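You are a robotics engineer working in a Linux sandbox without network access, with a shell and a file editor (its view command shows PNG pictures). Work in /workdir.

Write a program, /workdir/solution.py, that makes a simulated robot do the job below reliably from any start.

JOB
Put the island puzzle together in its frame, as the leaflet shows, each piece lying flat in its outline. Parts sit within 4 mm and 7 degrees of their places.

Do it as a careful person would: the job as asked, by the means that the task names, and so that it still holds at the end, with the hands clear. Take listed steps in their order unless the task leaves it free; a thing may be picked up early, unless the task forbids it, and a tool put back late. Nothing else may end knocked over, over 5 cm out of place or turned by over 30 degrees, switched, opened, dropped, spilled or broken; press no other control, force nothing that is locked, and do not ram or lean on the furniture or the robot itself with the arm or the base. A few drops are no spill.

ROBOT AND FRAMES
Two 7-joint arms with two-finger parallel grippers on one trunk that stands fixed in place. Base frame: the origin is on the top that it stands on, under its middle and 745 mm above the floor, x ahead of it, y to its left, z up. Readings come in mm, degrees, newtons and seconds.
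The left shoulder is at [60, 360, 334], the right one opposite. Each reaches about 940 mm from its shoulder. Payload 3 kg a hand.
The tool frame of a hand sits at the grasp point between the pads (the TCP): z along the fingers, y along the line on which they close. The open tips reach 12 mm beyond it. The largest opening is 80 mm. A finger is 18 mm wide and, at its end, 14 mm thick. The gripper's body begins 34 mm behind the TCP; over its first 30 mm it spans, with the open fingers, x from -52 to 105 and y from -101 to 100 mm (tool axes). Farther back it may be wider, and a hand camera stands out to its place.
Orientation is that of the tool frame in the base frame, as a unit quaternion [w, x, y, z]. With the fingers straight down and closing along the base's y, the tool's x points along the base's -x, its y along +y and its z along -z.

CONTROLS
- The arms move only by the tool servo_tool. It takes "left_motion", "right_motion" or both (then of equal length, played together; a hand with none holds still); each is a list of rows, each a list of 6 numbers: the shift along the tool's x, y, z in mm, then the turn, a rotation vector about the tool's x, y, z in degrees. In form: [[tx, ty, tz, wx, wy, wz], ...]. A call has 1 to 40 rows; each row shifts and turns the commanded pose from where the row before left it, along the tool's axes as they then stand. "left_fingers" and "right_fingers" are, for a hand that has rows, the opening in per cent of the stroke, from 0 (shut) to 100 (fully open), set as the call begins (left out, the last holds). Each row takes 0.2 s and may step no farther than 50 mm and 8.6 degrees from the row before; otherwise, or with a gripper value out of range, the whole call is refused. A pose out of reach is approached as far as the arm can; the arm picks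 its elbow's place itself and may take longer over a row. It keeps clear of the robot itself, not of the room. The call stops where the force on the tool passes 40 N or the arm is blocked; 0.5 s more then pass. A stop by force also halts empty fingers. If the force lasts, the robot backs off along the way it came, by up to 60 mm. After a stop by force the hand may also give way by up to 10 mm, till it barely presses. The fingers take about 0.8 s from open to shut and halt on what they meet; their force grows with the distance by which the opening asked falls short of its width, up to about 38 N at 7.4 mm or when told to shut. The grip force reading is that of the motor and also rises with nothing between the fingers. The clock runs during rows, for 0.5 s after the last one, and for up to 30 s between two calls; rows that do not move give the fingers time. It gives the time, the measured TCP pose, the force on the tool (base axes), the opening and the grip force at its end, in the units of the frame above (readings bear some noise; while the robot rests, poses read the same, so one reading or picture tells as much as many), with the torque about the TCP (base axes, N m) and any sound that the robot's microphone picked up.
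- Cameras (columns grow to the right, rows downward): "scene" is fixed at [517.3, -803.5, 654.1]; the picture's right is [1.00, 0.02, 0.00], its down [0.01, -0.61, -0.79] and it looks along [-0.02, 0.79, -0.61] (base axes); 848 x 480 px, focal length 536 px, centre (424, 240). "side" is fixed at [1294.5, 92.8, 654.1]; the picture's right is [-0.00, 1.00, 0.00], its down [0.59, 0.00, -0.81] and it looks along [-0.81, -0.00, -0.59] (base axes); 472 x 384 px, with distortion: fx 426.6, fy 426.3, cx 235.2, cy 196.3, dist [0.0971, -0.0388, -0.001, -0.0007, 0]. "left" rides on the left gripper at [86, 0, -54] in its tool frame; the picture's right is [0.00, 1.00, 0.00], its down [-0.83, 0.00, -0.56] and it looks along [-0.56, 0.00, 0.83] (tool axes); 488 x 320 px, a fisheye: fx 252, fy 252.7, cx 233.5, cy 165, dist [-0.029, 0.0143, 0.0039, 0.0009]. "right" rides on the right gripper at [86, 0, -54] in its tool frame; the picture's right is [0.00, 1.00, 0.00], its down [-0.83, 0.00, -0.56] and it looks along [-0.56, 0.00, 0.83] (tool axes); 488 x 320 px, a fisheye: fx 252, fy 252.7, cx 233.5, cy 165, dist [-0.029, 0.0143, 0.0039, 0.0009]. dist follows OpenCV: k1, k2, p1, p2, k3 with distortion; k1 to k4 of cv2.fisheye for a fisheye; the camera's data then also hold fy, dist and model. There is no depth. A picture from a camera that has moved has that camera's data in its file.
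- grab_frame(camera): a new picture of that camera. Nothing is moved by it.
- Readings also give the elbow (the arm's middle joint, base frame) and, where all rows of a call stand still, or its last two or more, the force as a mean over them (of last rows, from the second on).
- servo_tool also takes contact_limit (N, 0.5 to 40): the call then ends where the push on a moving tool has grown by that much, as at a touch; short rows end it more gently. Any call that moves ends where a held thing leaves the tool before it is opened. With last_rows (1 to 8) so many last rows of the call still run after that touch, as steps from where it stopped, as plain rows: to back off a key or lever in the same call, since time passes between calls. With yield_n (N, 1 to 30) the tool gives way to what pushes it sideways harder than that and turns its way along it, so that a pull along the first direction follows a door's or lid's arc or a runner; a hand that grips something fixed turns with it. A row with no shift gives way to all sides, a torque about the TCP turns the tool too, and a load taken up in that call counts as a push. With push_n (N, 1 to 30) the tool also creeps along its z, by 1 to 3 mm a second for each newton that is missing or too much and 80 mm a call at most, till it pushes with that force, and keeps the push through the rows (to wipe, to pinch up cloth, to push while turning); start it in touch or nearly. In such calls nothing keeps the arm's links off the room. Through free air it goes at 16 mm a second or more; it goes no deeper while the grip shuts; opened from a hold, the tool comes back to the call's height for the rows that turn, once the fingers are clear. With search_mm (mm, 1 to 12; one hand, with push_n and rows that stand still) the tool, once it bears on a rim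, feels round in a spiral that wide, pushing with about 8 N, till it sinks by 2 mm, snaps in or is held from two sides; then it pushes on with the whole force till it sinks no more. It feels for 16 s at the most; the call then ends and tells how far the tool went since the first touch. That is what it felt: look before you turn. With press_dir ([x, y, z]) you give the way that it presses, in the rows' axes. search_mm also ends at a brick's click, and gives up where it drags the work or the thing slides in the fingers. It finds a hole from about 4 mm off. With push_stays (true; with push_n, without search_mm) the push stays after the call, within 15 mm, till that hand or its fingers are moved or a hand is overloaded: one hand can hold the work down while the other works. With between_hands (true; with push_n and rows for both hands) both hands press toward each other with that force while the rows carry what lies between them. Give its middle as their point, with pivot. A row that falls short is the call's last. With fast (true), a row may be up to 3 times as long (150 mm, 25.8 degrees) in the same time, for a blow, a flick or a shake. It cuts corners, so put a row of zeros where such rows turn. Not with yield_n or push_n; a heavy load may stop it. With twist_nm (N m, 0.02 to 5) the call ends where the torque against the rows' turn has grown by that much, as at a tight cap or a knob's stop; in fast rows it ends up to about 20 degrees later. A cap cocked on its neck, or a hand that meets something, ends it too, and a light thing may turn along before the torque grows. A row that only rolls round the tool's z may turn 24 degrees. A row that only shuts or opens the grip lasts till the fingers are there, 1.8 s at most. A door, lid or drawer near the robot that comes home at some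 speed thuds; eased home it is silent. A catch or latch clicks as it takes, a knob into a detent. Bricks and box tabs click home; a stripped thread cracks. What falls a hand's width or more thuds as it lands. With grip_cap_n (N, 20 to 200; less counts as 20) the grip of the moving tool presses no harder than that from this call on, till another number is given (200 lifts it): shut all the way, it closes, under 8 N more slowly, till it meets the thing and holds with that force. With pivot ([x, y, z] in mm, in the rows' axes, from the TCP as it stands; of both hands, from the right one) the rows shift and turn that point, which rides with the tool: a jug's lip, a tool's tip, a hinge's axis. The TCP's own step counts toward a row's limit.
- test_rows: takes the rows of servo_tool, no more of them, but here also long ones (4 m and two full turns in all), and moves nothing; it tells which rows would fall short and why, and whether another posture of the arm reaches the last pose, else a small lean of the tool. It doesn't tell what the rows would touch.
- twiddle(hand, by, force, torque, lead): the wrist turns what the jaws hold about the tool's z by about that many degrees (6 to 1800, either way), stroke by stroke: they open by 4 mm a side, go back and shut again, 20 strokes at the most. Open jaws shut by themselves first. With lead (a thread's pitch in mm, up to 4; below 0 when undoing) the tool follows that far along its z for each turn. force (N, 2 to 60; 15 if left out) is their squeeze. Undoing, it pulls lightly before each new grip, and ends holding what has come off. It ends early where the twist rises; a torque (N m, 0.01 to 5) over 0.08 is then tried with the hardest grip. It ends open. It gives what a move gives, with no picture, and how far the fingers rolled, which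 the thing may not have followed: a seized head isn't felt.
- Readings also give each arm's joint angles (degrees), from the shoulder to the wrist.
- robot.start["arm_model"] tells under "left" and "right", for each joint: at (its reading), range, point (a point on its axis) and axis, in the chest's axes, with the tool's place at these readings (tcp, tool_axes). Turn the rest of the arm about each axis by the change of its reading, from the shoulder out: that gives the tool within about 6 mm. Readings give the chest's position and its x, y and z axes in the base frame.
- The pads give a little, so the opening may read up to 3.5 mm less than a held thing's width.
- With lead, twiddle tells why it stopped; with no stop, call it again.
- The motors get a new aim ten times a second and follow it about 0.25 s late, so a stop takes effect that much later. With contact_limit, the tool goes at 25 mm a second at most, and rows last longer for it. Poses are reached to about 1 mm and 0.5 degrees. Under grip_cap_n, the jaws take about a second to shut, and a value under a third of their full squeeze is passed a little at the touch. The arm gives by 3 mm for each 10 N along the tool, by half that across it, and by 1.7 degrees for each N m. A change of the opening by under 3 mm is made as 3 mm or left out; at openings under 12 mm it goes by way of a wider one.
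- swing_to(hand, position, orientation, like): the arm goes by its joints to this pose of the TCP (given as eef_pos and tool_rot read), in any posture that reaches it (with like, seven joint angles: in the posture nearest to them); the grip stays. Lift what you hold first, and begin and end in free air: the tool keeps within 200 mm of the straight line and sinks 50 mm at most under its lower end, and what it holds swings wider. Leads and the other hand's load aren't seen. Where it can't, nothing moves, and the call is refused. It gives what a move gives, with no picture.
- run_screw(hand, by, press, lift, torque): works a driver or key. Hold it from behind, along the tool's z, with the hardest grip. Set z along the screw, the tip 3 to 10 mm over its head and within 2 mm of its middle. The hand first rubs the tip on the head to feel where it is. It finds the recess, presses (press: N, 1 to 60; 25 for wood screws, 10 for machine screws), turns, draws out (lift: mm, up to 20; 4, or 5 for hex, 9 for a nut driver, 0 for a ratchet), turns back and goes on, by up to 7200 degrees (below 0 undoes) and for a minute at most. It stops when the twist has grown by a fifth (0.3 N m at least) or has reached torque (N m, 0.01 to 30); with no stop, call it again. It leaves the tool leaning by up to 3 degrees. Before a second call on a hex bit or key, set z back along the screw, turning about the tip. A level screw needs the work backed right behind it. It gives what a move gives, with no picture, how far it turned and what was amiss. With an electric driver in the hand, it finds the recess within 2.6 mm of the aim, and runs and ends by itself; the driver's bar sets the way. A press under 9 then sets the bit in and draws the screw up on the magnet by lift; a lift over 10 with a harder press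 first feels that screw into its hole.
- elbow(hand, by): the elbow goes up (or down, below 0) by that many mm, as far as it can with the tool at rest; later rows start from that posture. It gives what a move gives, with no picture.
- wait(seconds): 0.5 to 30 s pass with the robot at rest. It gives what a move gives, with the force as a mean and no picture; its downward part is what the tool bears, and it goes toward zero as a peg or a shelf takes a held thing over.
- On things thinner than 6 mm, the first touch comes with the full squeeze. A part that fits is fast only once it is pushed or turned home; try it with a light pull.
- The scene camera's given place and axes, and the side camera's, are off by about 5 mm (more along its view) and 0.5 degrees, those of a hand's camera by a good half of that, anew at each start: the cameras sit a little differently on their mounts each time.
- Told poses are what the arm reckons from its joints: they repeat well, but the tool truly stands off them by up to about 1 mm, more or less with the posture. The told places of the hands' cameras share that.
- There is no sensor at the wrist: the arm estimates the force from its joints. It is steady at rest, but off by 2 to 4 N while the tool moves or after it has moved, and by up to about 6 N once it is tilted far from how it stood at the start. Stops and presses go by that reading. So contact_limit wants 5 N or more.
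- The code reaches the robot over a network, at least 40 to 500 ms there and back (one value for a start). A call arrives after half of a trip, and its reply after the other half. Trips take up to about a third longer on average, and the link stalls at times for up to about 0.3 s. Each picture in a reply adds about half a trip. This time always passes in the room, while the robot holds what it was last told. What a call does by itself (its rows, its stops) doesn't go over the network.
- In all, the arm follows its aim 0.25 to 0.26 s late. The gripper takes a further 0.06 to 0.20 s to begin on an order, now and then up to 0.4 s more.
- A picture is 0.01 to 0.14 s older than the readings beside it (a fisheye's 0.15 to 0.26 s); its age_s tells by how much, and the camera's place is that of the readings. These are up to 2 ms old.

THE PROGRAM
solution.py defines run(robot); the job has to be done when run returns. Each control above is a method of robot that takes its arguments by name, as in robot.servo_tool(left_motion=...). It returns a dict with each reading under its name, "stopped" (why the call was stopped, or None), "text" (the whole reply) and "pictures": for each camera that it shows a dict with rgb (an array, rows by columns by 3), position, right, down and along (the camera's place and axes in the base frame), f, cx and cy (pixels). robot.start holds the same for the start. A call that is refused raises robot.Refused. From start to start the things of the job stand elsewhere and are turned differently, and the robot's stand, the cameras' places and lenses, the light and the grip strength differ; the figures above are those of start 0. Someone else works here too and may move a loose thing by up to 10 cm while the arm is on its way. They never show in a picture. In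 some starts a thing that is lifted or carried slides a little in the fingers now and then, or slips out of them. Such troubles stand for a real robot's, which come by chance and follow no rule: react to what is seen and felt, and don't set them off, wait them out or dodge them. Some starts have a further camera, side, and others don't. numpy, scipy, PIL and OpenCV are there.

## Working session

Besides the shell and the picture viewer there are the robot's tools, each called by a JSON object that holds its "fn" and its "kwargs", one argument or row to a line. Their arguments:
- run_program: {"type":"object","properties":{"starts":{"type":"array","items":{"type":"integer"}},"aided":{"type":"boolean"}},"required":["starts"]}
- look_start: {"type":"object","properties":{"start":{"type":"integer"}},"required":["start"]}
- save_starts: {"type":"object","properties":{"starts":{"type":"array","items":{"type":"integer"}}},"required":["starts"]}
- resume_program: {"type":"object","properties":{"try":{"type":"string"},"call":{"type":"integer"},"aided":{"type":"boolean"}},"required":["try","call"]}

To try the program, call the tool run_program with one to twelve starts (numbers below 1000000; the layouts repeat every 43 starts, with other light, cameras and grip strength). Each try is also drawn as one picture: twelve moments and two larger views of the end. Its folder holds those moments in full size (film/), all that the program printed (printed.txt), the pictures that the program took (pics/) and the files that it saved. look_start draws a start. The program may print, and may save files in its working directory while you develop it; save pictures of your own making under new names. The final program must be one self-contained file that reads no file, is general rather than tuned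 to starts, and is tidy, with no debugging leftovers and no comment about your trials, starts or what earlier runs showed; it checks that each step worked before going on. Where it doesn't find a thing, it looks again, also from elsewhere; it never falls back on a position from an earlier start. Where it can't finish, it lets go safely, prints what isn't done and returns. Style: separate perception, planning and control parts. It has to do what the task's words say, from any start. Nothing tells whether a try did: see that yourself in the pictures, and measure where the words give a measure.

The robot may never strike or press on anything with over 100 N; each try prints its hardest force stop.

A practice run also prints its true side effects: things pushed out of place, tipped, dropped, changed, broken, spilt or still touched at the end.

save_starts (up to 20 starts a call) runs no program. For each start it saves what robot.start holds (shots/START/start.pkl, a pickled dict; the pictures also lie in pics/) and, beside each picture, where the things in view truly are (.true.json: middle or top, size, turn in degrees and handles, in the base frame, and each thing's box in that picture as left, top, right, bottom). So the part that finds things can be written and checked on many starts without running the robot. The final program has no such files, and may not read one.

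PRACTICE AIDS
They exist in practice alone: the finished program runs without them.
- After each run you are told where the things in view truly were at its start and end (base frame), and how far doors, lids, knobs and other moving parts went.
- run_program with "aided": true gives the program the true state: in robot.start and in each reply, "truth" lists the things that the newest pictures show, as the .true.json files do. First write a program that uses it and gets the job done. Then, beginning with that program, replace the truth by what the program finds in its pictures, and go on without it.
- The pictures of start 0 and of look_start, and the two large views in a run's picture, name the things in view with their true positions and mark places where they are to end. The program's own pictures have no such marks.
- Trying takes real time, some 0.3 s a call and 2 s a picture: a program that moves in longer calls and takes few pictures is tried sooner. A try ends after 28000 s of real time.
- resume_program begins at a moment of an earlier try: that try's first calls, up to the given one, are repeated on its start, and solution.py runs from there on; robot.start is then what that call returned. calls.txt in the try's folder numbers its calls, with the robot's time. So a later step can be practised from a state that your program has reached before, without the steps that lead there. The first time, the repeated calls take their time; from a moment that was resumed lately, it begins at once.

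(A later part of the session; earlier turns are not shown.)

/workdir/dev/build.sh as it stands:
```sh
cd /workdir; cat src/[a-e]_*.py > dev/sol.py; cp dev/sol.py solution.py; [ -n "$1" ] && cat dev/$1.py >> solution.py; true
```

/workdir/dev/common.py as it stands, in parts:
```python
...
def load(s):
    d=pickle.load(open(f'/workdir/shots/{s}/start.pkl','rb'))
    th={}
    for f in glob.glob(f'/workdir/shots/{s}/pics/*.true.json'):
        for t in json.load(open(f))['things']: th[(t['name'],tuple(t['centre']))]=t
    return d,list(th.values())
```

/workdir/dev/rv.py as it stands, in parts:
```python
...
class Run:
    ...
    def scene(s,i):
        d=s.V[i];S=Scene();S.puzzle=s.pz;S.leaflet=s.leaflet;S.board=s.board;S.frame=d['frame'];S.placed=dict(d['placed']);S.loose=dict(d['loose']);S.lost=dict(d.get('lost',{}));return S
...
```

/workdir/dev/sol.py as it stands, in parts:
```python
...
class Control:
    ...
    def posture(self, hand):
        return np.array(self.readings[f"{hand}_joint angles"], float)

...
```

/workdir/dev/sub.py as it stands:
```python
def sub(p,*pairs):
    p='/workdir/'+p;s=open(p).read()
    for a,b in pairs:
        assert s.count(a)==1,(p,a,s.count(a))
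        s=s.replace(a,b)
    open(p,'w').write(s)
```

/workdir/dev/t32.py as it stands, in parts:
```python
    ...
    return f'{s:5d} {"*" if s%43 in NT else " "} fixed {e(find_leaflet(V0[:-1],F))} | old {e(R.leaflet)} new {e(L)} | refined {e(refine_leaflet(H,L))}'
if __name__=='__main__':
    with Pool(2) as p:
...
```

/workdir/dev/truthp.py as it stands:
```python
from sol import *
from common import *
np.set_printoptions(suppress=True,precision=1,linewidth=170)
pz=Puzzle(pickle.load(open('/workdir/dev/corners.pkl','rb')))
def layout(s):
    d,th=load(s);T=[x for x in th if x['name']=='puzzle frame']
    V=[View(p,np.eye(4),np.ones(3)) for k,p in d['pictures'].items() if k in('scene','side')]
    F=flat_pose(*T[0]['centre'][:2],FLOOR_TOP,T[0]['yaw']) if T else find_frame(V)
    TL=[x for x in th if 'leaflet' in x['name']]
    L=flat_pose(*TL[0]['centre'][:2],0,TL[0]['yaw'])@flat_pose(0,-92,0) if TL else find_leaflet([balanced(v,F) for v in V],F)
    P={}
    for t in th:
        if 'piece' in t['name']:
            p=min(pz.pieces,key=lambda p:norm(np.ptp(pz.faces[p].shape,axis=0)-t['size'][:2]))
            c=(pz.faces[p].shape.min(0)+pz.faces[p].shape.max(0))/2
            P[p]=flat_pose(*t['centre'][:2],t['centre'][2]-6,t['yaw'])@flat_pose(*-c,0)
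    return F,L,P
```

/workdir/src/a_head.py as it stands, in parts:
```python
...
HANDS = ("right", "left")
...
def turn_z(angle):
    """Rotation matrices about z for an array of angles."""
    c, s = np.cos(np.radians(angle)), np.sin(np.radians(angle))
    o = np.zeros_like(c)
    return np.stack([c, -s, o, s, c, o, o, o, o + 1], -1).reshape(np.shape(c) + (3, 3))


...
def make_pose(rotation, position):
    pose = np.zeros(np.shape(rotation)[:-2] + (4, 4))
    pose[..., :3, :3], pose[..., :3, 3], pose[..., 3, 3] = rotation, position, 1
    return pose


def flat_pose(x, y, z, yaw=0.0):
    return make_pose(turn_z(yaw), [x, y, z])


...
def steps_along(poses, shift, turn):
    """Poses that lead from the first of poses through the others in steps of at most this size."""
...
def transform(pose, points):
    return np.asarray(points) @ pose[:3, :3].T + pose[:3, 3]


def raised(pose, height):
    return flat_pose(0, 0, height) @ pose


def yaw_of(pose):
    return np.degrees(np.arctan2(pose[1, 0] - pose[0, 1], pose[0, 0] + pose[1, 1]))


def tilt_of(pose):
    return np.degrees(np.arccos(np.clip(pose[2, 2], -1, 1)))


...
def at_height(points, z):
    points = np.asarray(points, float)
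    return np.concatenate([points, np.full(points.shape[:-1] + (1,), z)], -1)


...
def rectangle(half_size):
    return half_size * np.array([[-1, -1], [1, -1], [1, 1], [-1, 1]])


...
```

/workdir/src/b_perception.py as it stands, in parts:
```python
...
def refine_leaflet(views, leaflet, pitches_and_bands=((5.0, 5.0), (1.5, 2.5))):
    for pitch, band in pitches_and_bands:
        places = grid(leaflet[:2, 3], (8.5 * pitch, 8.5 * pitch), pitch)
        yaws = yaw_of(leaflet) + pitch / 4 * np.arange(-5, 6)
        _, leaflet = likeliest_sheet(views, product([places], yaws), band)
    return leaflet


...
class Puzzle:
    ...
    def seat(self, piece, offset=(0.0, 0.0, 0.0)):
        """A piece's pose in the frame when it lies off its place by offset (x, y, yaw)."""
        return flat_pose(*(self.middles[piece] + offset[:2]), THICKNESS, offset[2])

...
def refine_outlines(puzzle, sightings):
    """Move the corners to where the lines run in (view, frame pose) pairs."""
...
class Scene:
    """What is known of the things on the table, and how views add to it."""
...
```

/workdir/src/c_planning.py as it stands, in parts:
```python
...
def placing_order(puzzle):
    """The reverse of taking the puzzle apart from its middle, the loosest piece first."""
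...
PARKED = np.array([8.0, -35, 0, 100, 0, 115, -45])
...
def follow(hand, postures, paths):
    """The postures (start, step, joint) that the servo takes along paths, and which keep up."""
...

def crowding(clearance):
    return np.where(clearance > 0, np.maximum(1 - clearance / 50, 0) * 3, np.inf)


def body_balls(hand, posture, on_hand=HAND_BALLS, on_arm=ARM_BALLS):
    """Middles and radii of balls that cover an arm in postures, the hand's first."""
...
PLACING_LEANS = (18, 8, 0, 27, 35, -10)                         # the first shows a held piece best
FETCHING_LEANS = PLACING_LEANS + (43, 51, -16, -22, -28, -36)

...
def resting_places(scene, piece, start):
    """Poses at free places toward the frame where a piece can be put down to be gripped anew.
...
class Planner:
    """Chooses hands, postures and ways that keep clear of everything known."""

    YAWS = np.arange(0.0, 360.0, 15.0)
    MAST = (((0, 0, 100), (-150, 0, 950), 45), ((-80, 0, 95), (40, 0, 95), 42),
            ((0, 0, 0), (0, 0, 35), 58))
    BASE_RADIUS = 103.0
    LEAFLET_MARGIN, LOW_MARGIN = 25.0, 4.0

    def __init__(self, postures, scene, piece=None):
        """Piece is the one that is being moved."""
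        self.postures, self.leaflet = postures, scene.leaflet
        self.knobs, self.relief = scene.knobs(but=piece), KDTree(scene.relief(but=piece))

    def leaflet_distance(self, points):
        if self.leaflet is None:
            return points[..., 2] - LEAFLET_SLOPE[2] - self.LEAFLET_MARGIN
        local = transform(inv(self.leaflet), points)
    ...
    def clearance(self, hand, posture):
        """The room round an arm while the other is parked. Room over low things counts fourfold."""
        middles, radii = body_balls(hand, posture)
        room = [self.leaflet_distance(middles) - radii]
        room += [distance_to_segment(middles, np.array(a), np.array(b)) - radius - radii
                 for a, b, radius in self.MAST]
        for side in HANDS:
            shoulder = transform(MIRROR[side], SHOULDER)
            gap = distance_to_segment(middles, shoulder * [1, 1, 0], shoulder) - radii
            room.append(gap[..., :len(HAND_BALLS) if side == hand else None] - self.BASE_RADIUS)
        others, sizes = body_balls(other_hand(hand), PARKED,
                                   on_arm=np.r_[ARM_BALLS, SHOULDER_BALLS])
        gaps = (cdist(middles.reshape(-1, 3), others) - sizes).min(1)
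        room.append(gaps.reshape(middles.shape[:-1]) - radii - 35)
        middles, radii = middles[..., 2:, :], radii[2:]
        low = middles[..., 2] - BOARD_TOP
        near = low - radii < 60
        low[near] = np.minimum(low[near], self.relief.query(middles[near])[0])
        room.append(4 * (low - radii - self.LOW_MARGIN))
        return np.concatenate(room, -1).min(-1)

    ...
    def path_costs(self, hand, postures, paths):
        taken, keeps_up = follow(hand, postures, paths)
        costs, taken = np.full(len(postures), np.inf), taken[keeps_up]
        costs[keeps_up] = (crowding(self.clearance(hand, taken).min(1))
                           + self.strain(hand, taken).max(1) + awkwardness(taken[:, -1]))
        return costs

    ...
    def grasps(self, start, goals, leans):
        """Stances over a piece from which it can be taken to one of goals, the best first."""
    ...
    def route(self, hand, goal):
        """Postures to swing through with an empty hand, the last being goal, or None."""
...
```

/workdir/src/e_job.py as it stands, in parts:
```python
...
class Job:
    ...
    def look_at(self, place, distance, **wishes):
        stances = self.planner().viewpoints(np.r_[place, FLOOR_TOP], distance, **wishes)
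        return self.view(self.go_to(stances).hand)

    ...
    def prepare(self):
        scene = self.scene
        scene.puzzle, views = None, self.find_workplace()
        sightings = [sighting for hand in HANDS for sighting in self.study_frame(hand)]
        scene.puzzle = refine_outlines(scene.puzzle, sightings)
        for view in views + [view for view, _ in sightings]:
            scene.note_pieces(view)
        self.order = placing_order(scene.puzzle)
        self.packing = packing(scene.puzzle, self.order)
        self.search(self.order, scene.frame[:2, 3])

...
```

```bash
cd /workdir/dev && export OMP_NUM_THREADS=1 OPENBLAS_NUM_THREADS=1 && python3 - <<'E'
from sub import sub
sub('src/c_planning.py',('''def crowding(clearance):
    return np.where(clearance > 0, np.maximum(1 - clearance / 50, 0) * 3, np.inf)
''','''def crowding(clearance, least=0.0):
    """Grows as the room shrinks, and steeply where some of the margins is used up."""
    cost = 3 * np.maximum(1 - clearance / 50, 0) + 4 * np.maximum(-clearance, 0)
    return np.where(clearance > least, cost, np.inf)
'''),
('''    LEAFLET_MARGIN, LOW_MARGIN = 25.0, 4.0
''','''    LEAFLET_MARGIN, LOW_MARGIN = 25.0, 4.0
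    TIGHTEST = -3.0    # the least clearance of straight moves, which are more exact than swings
'''),
('''        """The room round an arm while the other is parked. Room over low things counts fourfold."""
        middles, radii = body_balls(hand, posture)
        room = [self.leaflet_distance(middles) - radii]
''','''        """The room round an arm, beyond the margins, while the other arm is parked.

        Room over low things counts fourfold, and what is used of the leaflet's margin a sixth.
        """
        middles, radii = body_balls(hand, posture)
        gap = self.leaflet_distance(middles) - radii
        room = [np.maximum(gap, gap / 6)]
'''),
('crowding(self.clearance(hand, taken).min(1))','crowding(self.clearance(hand, taken).min(1), self.TIGHTEST)'))
sub('src/e_job.py',('''        scene.puzzle = refine_outlines(scene.puzzle, sightings)
        for view in views + [view for view, _ in sightings]:
''','''        scene.puzzle = refine_outlines(scene.puzzle, sightings)
        calibrated = [self.look_at(scene.frame[:2, 3], 520, yaw=yaw_of(scene.leaflet) - 90)]
        calibrated += [view for view, _ in sightings]
        scene.leaflet = refine_leaflet(calibrated, scene.leaflet)
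        for view in views + calibrated:
'''))
E
cd .. && sh dev/build.sh && cd dev && cat > t35.py <<'E'
# synthetic hard single-piece cases, followed through staging to the seat
from truthp import *
import sys,time
from multiprocessing import Pool
LAY=pickle.load(open('lay.pkl','rb'));D=[s for s in LAY if round(yaw_of(LAY[s][0]))==45];order=placing_order(pz)
def settle(F,p,xy,yaw):
    B=F@flat_pose(0,-25,0);l=transform(inv(B),np.r_[xy,0])[:2];o=abs(l)-[425,160];k=o.argmax();n=np.zeros(3);n[k]=np.sign(l[k]);n=B[:3,:3]@n
    P=flat_pose(*xy,17,yaw)
    if o[k]<0: return P
    e=(transform(P,at_height(pz.faces[p].shape,0))-P[:3,3])@n+o[k]
    if e.min()>0: return raised(P,-9)
    a=np.arctan2(9,e.max());R=Rotation.from_rotvec(a*np.cross([0,0,1],n)).as_matrix()
    return make_pose(R@P[:3,:3],[*xy,17-o[k]*np.tan(a)])
def solve(F,L,p,st,P):
    S=Scene();S.puzzle=pz;S.frame=F;S.leaflet=L;S.board=transform(F@flat_pose(0,-25,0),at_height(rectangle(np.array([422,157])),0))[:,:2]
    k=order.index(p);S.placed={q:np.zeros(3) for q in order[:k]};S.loose={q:x for q,x in P.items() if q in order[k+1:] and norm((x-st)[:2,3])>85}
    out=''
    for stage in range(4):
        pl=Planner({h:PARKED for h in HANDS},S,p);G=[replace(g,goal=None) for g in pl.grasps(st,[F@pz.seat(p)],PLACING_LEANS)]
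        if all(g.cost>7 for g in G): G+=[replace(g,cost=g.cost+3) for g in pl.grasps(st,resting_places(S,p,st),FETCHING_LEANS)]
        G.sort(key=lambda g:g.cost)
        g=next((g for g in G[:12] if pl.route(g.hand,g.posture)),None)
        if g is None: return out+f' FAIL n{len(G)}'
        q=follow(g.hand,g.posture[None],(steps_along([raised(st,55),st],30,10)@g.grip)[None])[0][0,-1];m,r=body_balls(g.hand,q)
        out+=f' | {g.hand[0]} n{len(G)} c{g.cost:.0f} lean{np.degrees(np.arcsin(g.grip[2,0])):.0f} leaf{(pl.leaflet_distance(m)-r).min()+25:.0f} q4 {q[3]:.0f}'
        if g.goal is None: return out
        st=g.goal
    return out+' LOOP'
def case(i):
    rg=np.random.default_rng(i)
    while 1:
        F,_,P=LAY[rg.choice(D)];F2,L2,_=LAY[rg.choice(D)];L=F@inv(F2)@L2
        S=Scene();S.leaflet=L;pl=Planner({},S)
        if pl.leaflet_distance(np.array([[60,360,z] for z in (0,100,200,265)]+[[0,0,50.]])).min()+25<85: continue
        xy=transform(F,[rg.uniform(300,490)*rg.choice([-1,1]),rg.uniform(-200,160),0])[:2]
        r=min(norm(xy-[60,360]),norm(xy-[60,-360]))
        if (135<r<175 or 815<r<885) and pl.leaflet_distance(np.array([[*xy,10]]))[0]>25: break
    p=int(rg.integers(13));st=settle(F,p,xy,rg.uniform(0,360))
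    if i==0: F,L,P=LAY[37];p=9;st=make_pose(Rotation.from_rotvec([-.153,.153,0]).as_matrix()@turn_z(13.),[920.6,226.7,12.4]);r=871
    return F,L,p,st,P,r
def one(i):
    F,L,p,st,P,r=case(i)
    return f'{i:3d} r{r:.0f} {st[:2,3].round()} tilt{tilt_of(st):.0f} corner{transform(L,[210,148,0])[:2].round()}'+solve(F,L,p,st,P)
if __name__=='__main__':
    with Pool(2) as pool:
        for r in pool.imap(one,eval(sys.argv[1])): print(r,flush=True)
E
timeout 570 python3 t35.py 'range(90)'
```

```text
  0 r871 [921. 227.] tilt12 corner[376. 356.] | l n22 c18 lean51 leaf16 q4 53 | l n141 c2 lean18 leaf83 q4 60
  1 r157 [ 200. -290.] tilt9 corner[529. 478.] | l n484 c14 lean-36 leaf82 q4 92 | l n405 c3 lean18 leaf131 q4 110
  2 r833 [893. 328.] tilt0 corner[526. 493.] | l n25 c4 lean27 leaf48 q4 65
  3 r169 [  69. -191.] tilt0 corner[406. 453.] | l n239 c10 lean27 leaf122 q4 132
  4 r868 [911. 188.] tilt0 corner[407. 401.] | l n128 c9 lean35 leaf34 q4 52
  5 r166 [ 222. -396.] tilt8 corner[430. 391.] | r n383 c13 lean51 leaf311 q4 163 | l n220 c2 lean18 leaf136 q4 78
  6 r847 [890. 188.] tilt0 corner[376. 356.] | l n22 c5 lean27 leaf38 q4 59
  7 r834 [876. 189.] tilt0 corner[529. 478.] | l n25 c5 lean27 leaf59 q4 63
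  8 r832 [890. 316.] tilt0 corner[526. 493.] | l n21 c4 lean18 leaf35 q4 54
  9 r860 [914. 262.] tilt8 corner[526. 493.] | l n130 c10 lean43 leaf33 q4 58 | l n126 c2 lean18 leaf74 q4 59
 10 r172 [ 131. -204.] tilt12 corner[383. 371.] | l n471 c12 lean-36 leaf120 q4 129 | l n135 c4 lean18 leaf130 q4 113
 11 r882 [922. 173.] tilt12 corner[383. 371.] FAIL n0
 12 r171 [ 230. -371.] tilt0 corner[421. 494.] | l n670 c9 lean35 leaf79 q4 77
 13 r827 [885. 311.] tilt0 corner[441. 417.] | l n40 c7 lean18 leaf43 q4 58
 14 r149 [ 131. -229.] tilt8 corner[473. 477.] | l n176 c14 lean-28 leaf119 q4 126 | l n370 c1 lean18 leaf88 q4 76
 15 r150 [ 192. -289.] tilt9 corner[415. 359.] | l n208 c14 lean-36 leaf108 q4 99 | l n264 c4 lean8 leaf151 q4 113
 16 r140 [ 153. -256.] tilt9 corner[416. 440.] | l n38 c15 lean-28 leaf145 q4 115 | l n157 c3 lean27 leaf128 q4 77
 17 r833 [883. 228.] tilt0 corner[490. 442.] | l n33 c6 lean27 leaf55 q4 62
 18 r831 [883. 243.] tilt0 corner[508. 513.] | l n17 c4 lean18 leaf53 q4 55
 19 r146 [ 204. -338.] tilt0 corner[397. 429.] | l n222 c15 lean-28 leaf70 q4 89 | l n314 c3 lean18 leaf112 q4 99
 20 r846 [880. 154.] tilt0 corner[526. 493.] | l n10 c5 lean27 leaf54 q4 58
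 21 r827 [887. 338.] tilt0 corner[397. 429.] | l n34 c4 lean27 leaf66 q4 67
 22 r168 [ 224. -325.] tilt8 corner[473. 477.] | l n643 c12 lean51 leaf72 q4 71 | l n457 c1 lean18 leaf124 q4 112
 23 r172 [ 222. -302.] tilt11 corner[490. 442.] | l n734 c12 lean51 leaf83 q4 71 | l n245 c1 lean18 leaf130 q4 108
 24 r166 [ 224. -331.] tilt8 corner[441. 417.] | l n597 c12 lean51 leaf98 q4 65 | l n473 c3 lean18 leaf152 q4 103
 25 r819 [872. 250.] tilt0 corner[390. 451.] | l n63 c5 lean27 leaf59 q4 56
 26 r150 [ 200. -306.] tilt0 corner[455. 407.] | l n536 c12 lean51 leaf85 q4 73 | l n514 c1 lean18 leaf139 q4 110
 27 r855 [904. 226.] tilt0 corner[370. 417.] | l n9 c7 lean27 leaf37 q4 51
 28 r167 [   8. -201.] tilt6 corner[394. 426.] FAIL n44
 29 r827 [874. 212.] tilt0 corner[374. 405.] | l n25 c3 lean18 leaf60 q4 56
 30 r836 [896. 369.] tilt0 corner[456. 529.] | l n537 c7 lean27 leaf55 q4 64 | l n255 c2 lean18 leaf76 q4 62
 31 r851 [904. 247.] tilt11 corner[465. 426.] | l n212 c9 lean35 leaf30 q4 56 | l n123 c2 lean18 leaf89 q4 63
 32 r836 [893. 291.] tilt8 corner[526. 493.] | l n395 c7 lean35 leaf48 q4 66 | l n183 c3 lean18 leaf103 q4 83
 33 r823 [874. 240.] tilt0 corner[361. 391.] | l n47 c5 lean27 leaf72 q4 67
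 34 r160 [ 108. -207.] tilt9 corner[529. 478.] | l n298 c14 lean-28 leaf129 q4 130 | l n250 c4 lean18 leaf122 q4 100
 35 r854 [897. 191.] tilt0 corner[383. 371.] | l n6 c6 lean27 leaf38 q4 52
 36 r148 [  91. -215.] tilt0 corner[416. 440.] | l n217 c14 lean-22 leaf115 q4 128 | l n234 c2 lean18 leaf93 q4 122
 37 r166 [ 170. -236.] tilt15 corner[374. 405.] | l n248 c13 lean-36 leaf122 q4 126 | r n567 c3 lean18 leaf191 q4 121
 38 r844 [887. 192.] tilt0 corner[339. 428.] | l n20 c4 lean18 leaf56 q4 48
 39 r829 [885. 273.] tilt11 corner[355. 364.] | l n632 c6 lean35 leaf64 q4 67 | l n133 c2 lean18 leaf90 q4 65
 40 r873 [926. 250.] tilt9 corner[490. 442.] | l n28 c18 lean51 leaf17 q4 53 | l n96 c3 lean18 leaf80 q4 64
 41 r146 [ 145. -241.] tilt0 corner[419. 442.] | l n265 c13 lean-16 leaf115 q4 121 | l n432 c3 lean18 leaf117 q4 112
 42 r169 [ 132. -208.] tilt10 corner[465. 426.] | l n467 c13 lean-36 leaf103 q4 130 | l n293 c4 lean18 leaf129 q4 113
 43 r149 [ 202. -315.] tilt0 corner[415. 359.] | l n545 c13 lean-10 leaf102 q4 93
 44 r840 [898. 306.] tilt0 corner[430. 462.] | l n13 c6 lean18 leaf33 q4 49
 45 r142 [ 191. -304.] tilt7 corner[355. 364.] | l n79 c15 lean-36 leaf94 q4 92 | l n258 c2 lean18 leaf134 q4 103
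 46 r825 [882. 288.] tilt8 corner[415. 359.] | l n33 c6 lean27 leaf55 q4 60
 47 r882 [938. 279.] tilt0 corner[380. 395.] FAIL n0
 48 r821 [880. 343.] tilt11 corner[526. 564.] | l n16 c5 lean27 leaf56 q4 61
 49 r164 [ 111. -204.] tilt10 corner[490. 442.] | l n316 c13 lean35 leaf121 q4 119
 50 r820 [877. 280.] tilt0 corner[362. 394.] | l n42 c4 lean18 leaf57 q4 62
 51 r815 [873. 420.] tilt0 corner[529. 549.] | l n51 c4 lean18 leaf60 q4 63
 52 r152 [ 195. -291.] tilt9 corner[490. 442.] | l n251 c14 lean-36 leaf87 q4 88 | l n379 c3 lean18 leaf127 q4 105
 53 r864 [922. 307.] tilt0 corner[374. 405.] | l n120 c10 lean35 leaf25 q4 52 | l n171 c2 lean18 leaf89 q4 66
 54 r841 [885. 195.] tilt0 corner[396. 427.] | l n20 c7 lean27 leaf61 q4 60
 55 r168 [ 228. -348.] tilt6 corner[430. 462.] | l n621 c11 lean35 leaf104 q4 89
 56 r816 [875. 308.] tilt0 corner[432. 465.] | l n51 c3 lean18 leaf69 q4 63
 57 r842 [893. 235.] tilt0 corner[415. 359.] | l n27 c7 lean27 leaf39 q4 58
 58 r872 [928. 270.] tilt0 corner[397. 429.] | l n61 c14 lean43 leaf22 q4 54 | l n170 c2 lean18 leaf84 q4 70
 59 r862 [921. 307.] tilt0 corner[441. 417.] | l n118 c13 lean35 leaf19 q4 53
 60 r863 [907. 195.] tilt0 corner[355. 364.] | l n200 c9 lean35 leaf39 q4 52
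 61 r834 [866. 145.] tilt0 corner[529. 478.] | l n29 c5 lean27 leaf65 q4 60
 62 r144 [ 157. -254.] tilt8 corner[441. 417.] | l n137 c14 lean-28 leaf139 q4 121 | l n430 c1 lean18 leaf139 q4 106
 63 r847 [906. 392.] tilt0 corner[400. 370.] | l n15 c5 lean27 leaf34 q4 58
 64 r163 [ 171. -240.] tilt0 corner[381. 405.] | l n871 c9 lean35 leaf141 q4 95
 65 r819 [871. 250.] tilt0 corner[407. 401.] | l n53 c3 lean18 leaf63 q4 63
 66 r151 [ 211. -365.] tilt10 corner[419. 442.] | l n175 c14 lean51 leaf66 q4 68 | l n391 c2 lean18 leaf110 q4 102
 67 r160 [ 141. -222.] tilt0 corner[415. 430.] | l n602 c11 lean35 leaf102 q4 108
 68 r149 [ 172. -261.] tilt9 corner[430. 462.] | l n186 c14 lean-28 leaf136 q4 119 | l n542 c4 lean18 leaf81 q4 135
 69 r145 [ 190. -297.] tilt8 corner[376. 356.] | l n109 c15 lean-36 leaf91 q4 94 | l n364 c2 lean18 leaf129 q4 103
 70 r861 [896. 157.] tilt0 corner[416. 440.] | l n204 c9 lean27 leaf33 q4 50 | l n322 c1 lean18 leaf140 q4 88
 71 r174 [ 172. -226.] tilt0 corner[397. 429.] | r n1158 c10 lean51 leaf161 q4 159 | r n499 c3 lean18 leaf152 q4 151
 72 r165 [ 196. -266.] tilt11 corner[421. 494.] | l n512 c13 lean-28 leaf113 q4 116 | l n503 c3 lean18 leaf134 q4 124
 73 r822 [846. 120.] tilt0 corner[407. 401.] | l n48 c4 lean27 leaf76 q4 65
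 74 r867 [897. 135.] tilt10 corner[494. 443.] | l n84 c10 lean43 leaf29 q4 52 | l n121 c2 lean18 leaf84 q4 66
 75 r847 [906. 320.] tilt0 corner[465. 426.] | l n229 c8 lean27 leaf36 q4 58 | l n328 c3 lean18 leaf106 q4 96
 76 r859 [895. 160.] tilt0 corner[456. 458.] | l n226 c8 lean27 leaf38 q4 51 | l n354 c2 lean18 leaf117 q4 102
 77 r837 [869. 148.] tilt0 corner[415. 359.] | l n598 c6 lean27 leaf53 q4 65 | l n290 c3 lean18 leaf80 q4 63
 78 r864 [920. 275.] tilt0 corner[383. 371.] | l n100 c11 lean43 leaf28 q4 58 | l n199 c1 lean18 leaf77 q4 60
 79 r839 [863. 117.] tilt12 corner[407. 401.] | l n6 c6 lean27 leaf41 q4 45
 80 r150 [ 201. -309.] tilt0 corner[390. 451.] | l n576 c12 lean-10 leaf79 q4 92
 81 r168 [ 200. -267.] tilt0 corner[405. 518.] | l n1153 c8 lean27 leaf93 q4 88
 82 r818 [847. 136.] tilt0 corner[441. 417.] | l n41 c4 lean18 leaf68 q4 63
 83 r157 [ 215. -341.] tilt0 corner[361. 391.] | l n619 c12 lean43 leaf72 q4 63 | r n510 c2 lean18 leaf181 q4 144
 84 r852 [905. 257.] tilt9 corner[407. 401.] | l n229 c8 lean35 leaf34 q4 57
 85 r817 [875. 300.] tilt8 corner[381. 476.] | l n15 c4 lean18 leaf48 q4 55
 86 r173 [ 232. -378.] tilt0 corner[430. 462.] | l n589 c11 lean43 leaf86 q4 67 | r n523 c3 lean18 leaf189 q4 148
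 87 r839 [863. 117.] tilt15 corner[374. 405.] | l n257 c7 lean35 leaf61 q4 55 | l n48 c5 lean18 leaf74 q4 59
 88 r875 [926. 238.] tilt10 corner[361. 391.] | l n37 c13 lean51 leaf24 q4 51 | l n153 c3 lean18 leaf82 q4 60
 89 r862 [919. 283.] tilt0 corner[441. 417.] | l n104 c10 lean35 leaf22 q4 55
```

```bash
cd /workdir/dev && export OMP_NUM_THREADS=1 OPENBLAS_NUM_THREADS=1 && cat > t36.py <<'E'
import t35,sol
from t35 import *
for name in ('lean59','tight-6','yaw7.5'):
    if name=='lean59': t35.FETCHING_LEANS=FETCHING_LEANS+(59,)
    if name=='tight-6': Planner.TIGHTEST=-6
    if name=='yaw7.5': Planner.YAWS=np.arange(0,360,7.5)
    print(name)
    with Pool(2) as p: print(*p.map(one,[0,11,47,40]),sep='\n')
E
python3 t36.py; cat > t37.py <<'E'
from t35 import *
F,L,p,st,P,r=case(28)
S=Scene();S.puzzle=pz;S.frame=F;S.leaflet=L;S.board=transform(F@flat_pose(0,-25,0),at_height(rectangle(np.array([422,157])),0))[:,:2]
pl=Planner({h:PARKED for h in HANDS},S,p);G=pl.grasps(st,resting_places(S,p,st),FETCHING_LEANS)
for g in G[:30]: print(g.hand,round(g.cost,1),g.posture.round(),pl.clearance(g.hand,g.posture).round(),bool(pl.route(g.hand,g.posture)))
A=np.array([transform(inv(F),x[:3,3]).tolist()+x[:2,3].tolist() for F,L,P in LAY.values() for x in P.values() if round(yaw_of(F))==45]);print(A[A[:,3].argsort()[:8]])
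E
python3 t37.py
```

```text
lean59
  0 r871 [921. 227.] tilt12 corner[376. 356.] | l n35 c17 lean59 leaf21 q4 55 | l n58 c2 lean18 leaf78 q4 59
 11 r882 [922. 173.] tilt12 corner[383. 371.] | l n8 c27 lean59 leaf10 q4 43 | l n35 c3 lean8 leaf69 q4 56
 47 r882 [938. 279.] tilt0 corner[380. 395.] FAIL n0
 40 r873 [926. 250.] tilt9 corner[490. 442.] | l n39 c18 lean51 leaf17 q4 53 | l n96 c3 lean18 leaf80 q4 64
tight-6
  0 r871 [921. 227.] tilt12 corner[376. 356.] | l n118 c17 lean59 leaf21 q4 55 | l n66 c2 lean18 leaf78 q4 59
 11 r882 [922. 173.] tilt12 corner[383. 371.] | l n38 c26 lean51 leaf7 q4 45 | l n64 c2 lean8 leaf81 q4 59
 47 r882 [938. 279.] tilt0 corner[380. 395.] | l n10 c34 lean43 leaf-3 q4 40 | l n130 c2 lean18 leaf82 q4 66
 40 r873 [926. 250.] tilt9 corner[490. 442.] | l n69 c18 lean51 leaf17 q4 53 | l n99 c3 lean18 leaf80 q4 64
yaw7.5
  0 r871 [921. 227.] tilt12 corner[376. 356.] | l n224 c15 lean59 leaf24 q4 53 | l n279 c2 lean18 leaf83 q4 60
 11 r882 [922. 173.] tilt12 corner[383. 371.] | l n67 c24 lean59 leaf12 q4 46 | l n120 c2 lean8 leaf81 q4 59
 47 r882 [938. 279.] tilt0 corner[380. 395.] | l n19 c28 lean43 leaf3 q4 44 | l n273 c2 lean18 leaf78 q4 62
 40 r873 [926. 250.] tilt9 corner[490. 442.] | l n146 c17 lean51 leaf19 q4 51 | l n216 c3 lean18 leaf79 q4 59
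left 14.0 [  74.   31.   11.  119. -122.   -5.  -83.] 5.0 False
left 14.9 [  74.   31.   11.  119. -122.   -5.  -83.] 5.0 False
left 15.4 [  74.   31.   11.  119. -122.   -5.  -83.] 5.0 False
left 15.8 [  39.   45.   43.  120. -127.   -0. -110.] 5.0 False
left 16.3 [  39.   45.   43.  120. -127.   -0. -110.] 5.0 False
left 16.4 [  74.   31.   11.  119. -122.   -5.  -83.] 5.0 False
left 17.5 [  74.   31.   11.  119. -122.   -5.  -83.] 5.0 False
right 19.2 [-41.  86.  67. 170. -67.  86.  82.] 6.0 False
right 19.3 [-41.  86.  67. 170. -67.  86.  82.] 6.0 False
right 19.4 [-41.  86.  67. 170. -67.  86.  82.] 6.0 False
right 19.4 [-41.  86.  67. 170. -67.  86.  82.] 6.0 False
right 19.4 [-41.  86.  67. 170. -67.  86.  82.] 6.0 False
right 19.8 [-41.  86.  67. 170. -67.  86.  82.] 6.0 False
right 19.8 [-34.  94.  71. 170. -73.  98.  82.] 5.0 False
right 19.9 [-34.  94.  71. 170. -73.  98.  82.] 5.0 False
right 19.9 [-34.  94.  71. 170. -73.  98.  82.] 5.0 False
right 20.1 [-34.  94.  71. 170. -73.  98.  82.] 5.0 False
right 20.1 [-41.  86.  67. 170. -67.  86.  82.] 6.0 False
right 20.8 [-41.  86.  67. 170. -67.  86.  82.] 6.0 False
right 20.8 [   7.  -25.   96.  166. -134.  -25.  -59.] 18.0 False
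left 21.1 [  39.   45.   43.  120. -127.   -0. -110.] 5.0 False
right 21.3 [-34.  94.  71. 170. -73.  98.  82.] 5.0 False
right 21.3 [  12.  -27.   95.  166. -134.  -25.  -71.] 16.0 False
right 21.7 [  12.  -27.   95.  166. -134.  -25.  -71.] 16.0 False
right 22.1 [  14.  -25.   97.  165. -141.  -22.  -74.] 10.0 False
right 22.2 [   7.  -25.   96.  166. -134.  -25.  -59.] 18.0 False
right 22.3 [   7.  -25.   96.  166. -134.  -25.  -59.] 18.0 False
right 22.6 [-34.  94.  71. 170. -73.  98.  82.] 5.0 False
right 23.5 [  12.  -27.   95.  166. -134.  -25.  -71.] 16.0 False
right 25.1 [-41.  86.  67. 170. -67.  86.  82.] 6.0 False
[[-365.1  226.9   -6.    90.4  -69.7]
 [-354.   111.9    3.   108.6 -143.2]
 [-378.5  131.4    3.   113.5 -110.7]
 [-369.2   82.8    3.   118.4 -174.5]
 [-369.2   82.8    3.   118.4 -174.5]
 [-357.   154.1    0.   147.6 -115.5]
 [-372.8  132.8    3.   151.5 -141.7]
 [-370.6   82.8    3.   153.4 -139.5]]
```

```bash
cd /workdir/dev && export OMP_NUM_THREADS=1 OPENBLAS_NUM_THREADS=1 && python3 - <<'E'
from sub import sub
sub('src/c_planning.py',('(43, 51, -16,','(43, 51, 59, -16,'))
E
cd .. && sh dev/build.sh log && cd dev && (timeout 1500 python3 t7.py $(seq 0 42) > o3.txt 2>&1 &) ; sleep 560; cat o3.txt | cut -c1-150
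```

```text
start 0 costs [1, 11, 3, 2, 1, 1, 6, 3, 5, 4, 2, 1, 2] tmax 5.2
   1 [ 188.4 -270.2   17. ] [157, 643] n777 i0 left c10.7 lean-10 [ 50.  38.  28. 111. -20.  29. -29.] R2 back1 
start 1 costs [2, 1, 2, 2, 1, 1, 2, 1, 3, 1, 2, 1, 3] tmax 2.4
start 2 costs [2, 7, 3, 1, 1, 3, 2, 1, 2, 1, 3, 3, 1] tmax 2.4
start 3 costs [1, 2, 1, 2, 1, 1, 2, 1, 3, 1, 1, 1, 3] tmax 2.1
start 4 costs [2, 2, 2, 1, 1, 8, 2, 1, 3, 1, 3, 1, 2] tmax 3.5
   11 [899.  212.3  17. ] [1016, 852] n365 i0 left c7.6 lean27 [  17.   65.  -11.   61.    0.   29. -158.] R2 back1 [774. 153.  17.]
start 5 costs [2, 3, 3, 2, 1, 1, 2, 1, 2, 1, 1, 3, 3] tmax 2.0
start 6 costs [2, 1, 3, 2, 1, 1, 2, 1, 3, 2, 4, 7, 1] tmax 2.4
start 7 costs [1, 2, 3, 2, 1, 1, 3, 1, 2, 1, 2, 1, 2] tmax 2.0
start 8 costs [1, 1, 3, 1, 1, 1, 3, 1, 3, 1, 3, 14, 1, 2] tmax 3.1
   3 [ 190.4 -310.2    8. ] [140, 683] n213 i0 left c14.3 lean-28 [  49.   53.   31.   85.    2.   57. -113.] R2 back1 [ 354. -157.   17.]
start 9 costs [2, 2, 2, 1, 1, 1, 3, 3, 2, 7, 1, 2, 2] tmax 2.1
start 10 costs [1, 2, 1, 1, 1, 1, 12, 4, 2, 1, 2, 1, 2] tmax 6.3
   12 [ 90.4 -69.7   8. ] [292, 431] n596 i0 left c11.5 lean35 [ 79.  18.  -2. 136.  41.  52.  28.] R2 back1 
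start 11 costs [3, 3, 1, 2, 1, 1, 2, 1, 2, 1, 3, 2, 1] tmax 1.8
start 12 costs [1, 1, 2, 2, 1, 1, 2, 1, 4, 3, 4, 2, 2] tmax 2.4
start 13 costs [1, 1, 1, 1, 1, 1, 7, 2, 4, 2, 2, 4, 2] tmax 2.0
start 14 costs [1, 2, 2, 2, 2, 1, 2, 1, 3, 1, 1, 1, 1] tmax 2.0
start 15 costs [5, 2, 3, 3, 3, 1, 1, 1, 2, 2, 2, 2, 1] tmax 2.3
start 16 costs [1, 2, 1, 1, 1, 1, 3, 1, 8, 2, 3, 1, 1] tmax 5.4
start 17 costs [1, 2, 1, 2, 1, 1, 2, 1, 2, 1, 1, 1, 1] tmax 2.0
start 18 costs [1, 2, 1, 2, 1, 1, 2, 3, 4, 1, 2, 2, 1] tmax 2.0
start 19 costs [1, 3, 2, 1, 2, 1, 3, 1, 9, 1, 2, 1, 1] tmax 5.6
   5 [ 227.1 -338.4   11. ] [169, 718] n837 i0 left c8.8 lean35 [64. 51.  7. 81. 36. 56. 64.] R2 back1 
start 20 costs [3, 1, 3, 2, 3, 1, 2, 1, 2, 2, 3, 1, 1] tmax 2.5
start 21 costs [1, 1, 3, 2, 3, 1, 2, 1, 2, 1, 2, 1, 1] tmax 2.0
start 22 costs [1, 1, 2, 2, 1, 3, 2, 1, 2, 1, 2, 2, 3] tmax 2.1
start 23 costs [2, 2, 1, 2, 2, 1, 2, 1, 2, 3, 2, 2, 3] tmax 2.5
start 24 costs [3, 3, 2, 1, 1, 1, 4, 1, 10, 2, 3, 5, 2, 3] tmax 6.4
   5 [ 231.  -319.6   14. ] [176, 701] n1178 i0 left c9.8 lean43 [61. 57.  7. 71. 35. 75. 52.] R2 back1 [ 384. -117.   17.]
start 25 costs [1, 1, 1, 2, 1, 1, 2, 1, 2, 3, 2, 4, 2] tmax 1.9
start 26 costs [1, 2, 1, 1, 1, 1, 3, 1, 6, 1, 3, 1, 2] tmax 2.4
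start 27 costs [4, 2, 2, 2, 4, 1, 8, 2, 11, 4, 1, 3, 3, 3] tmax 5.8
   5 [ 222.3 -450.3    8. ] [186, 826] n528 i0 right c10.7 lean43 [-17.   2. -15. 164.   5.  56.   1.] R1 back1 [ 309. -302.   17.]
start 28 costs [2, 2, 2, 2, 1, 1, 2, 3, 2, 1, 3, 3, 1] tmax 2.1
start 29 costs [5, 1, 1, 2, 3, 1, 2, 1, 2, 1, 1, 3, 3] tmax 2.5
start 30 costs [1, 12, 2, 1, 1, 2, 1, 5, 1, 2, 2, 1, 1, 4] tmax 4.6
   1 [ 214.6 -359.8    8. ] [155, 736] n478 i0 left c12.4 lean43 [65. 62.  6. 62. 38. 73. 58.] R2 back1 [ 384. -167.   17.]
start 31 costs [2, 1, 2, 2, 2, 1, 1, 2, 1, 2, 2, 3, 2] tmax 2.0
```

```bash
cd /workdir/dev; sleep 215; sed -n '/^start 32/,$p' o3.txt | cut -c1-150
```

```text
start 32 costs [4, 2, 2, 2, 1, 1, 6, 1, 13, 3, 1, 2, 3, 3] tmax 3.3
   5 [ 213.3 -379.9   12. ] [155, 756] n313 i0 left c12.8 lean51 [63. 57.  9. 75. 54. 58. 61.] R2 back1 [ 323. -197.   17.]
start 33 costs [2, 2, 1, 2, 2, 1, 3, 1, 2, 1, 1, 2, 2] tmax 2.1
start 34 costs [1, 3, 2, 2, 3, 1, 3, 2, 1, 1, 3, 3, 3] tmax 2.6
start 35 costs [3, 1, 3, 2, 13, 1, 3, 5, 2, 8, 3, 2, 2, 2, 2] tmax 6.0
   8 [ 183.5 -297.9   17. ] [138, 669] n159 i0 left c13.5 lean51 [64. 54.  5. 77. 42. 79. 46.] R2 back1 [ 313. -117.   17.]
   5 [ 257.1 -402.4   15. ] [202, 788] n811 i0 left c7.7 lean35 [53. 62. 25. 68. 17. 48. 88.] R2 back1 [ 363. -187.   17.]
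start 36 costs [1, 2, 2, 2, 1, 1, 2, 2, 1, 1, 1, 2, 1] tmax 2.0
start 37 costs [1, 1, 2, 1, 10, 1, 3, 2, 3, 1, 11, 2, 2, 1] tmax 5.5
   8 [ 220.2 -305.8   14. ] [169, 685] n996 i0 left c9.9 lean-10 [ 35.  54.  47.  97. -41.  43. -35.] R2 back1 
   9 [922.4 228.7  15. ] [1044, 872] n55 i0 left c11.1 lean43 [  24.   71.  -24.   62.   -2.   12. -143.] R2 back1 [784. 163.  17.]
start 38 costs [4, 1, 1, 1, 1, 2, 2, 1, 3, 2, 2, 3, 3] tmax 2.3
start 39 costs [2, 2, 2, 2, 2, 2, 4, 1, 9, 3, 1, 5, 3, 2] tmax 6.3
   5 [ 236.  -320.4    8. ] [180, 703] n1282 i0 left c9.3 lean43 [63. 56.  3. 73. 40. 72. 52.] R2 back1 [ 323. -179.   17.]
start 40 costs [1, 2, 2, 2, 2, 1, 4, 1, 3, 3, 3, 1, 2] tmax 2.3
start 41 costs [2, 1, 1, 2, 1, 1, 2, 1, 2, 3, 1, 4, 2] tmax 2.6
start 42 costs [2, 5, 2, 1, 1, 2, 5, 2, 6, 3, 1, 4, 1, 1] tmax 5.9
   5 [ 276.4 -369.6   12. ] [217, 761] n1661 i0 left c6.3 lean27 [59. 55. 14. 74. 21. 49. 85.] R2 back1 [669. 139.  17.]
```

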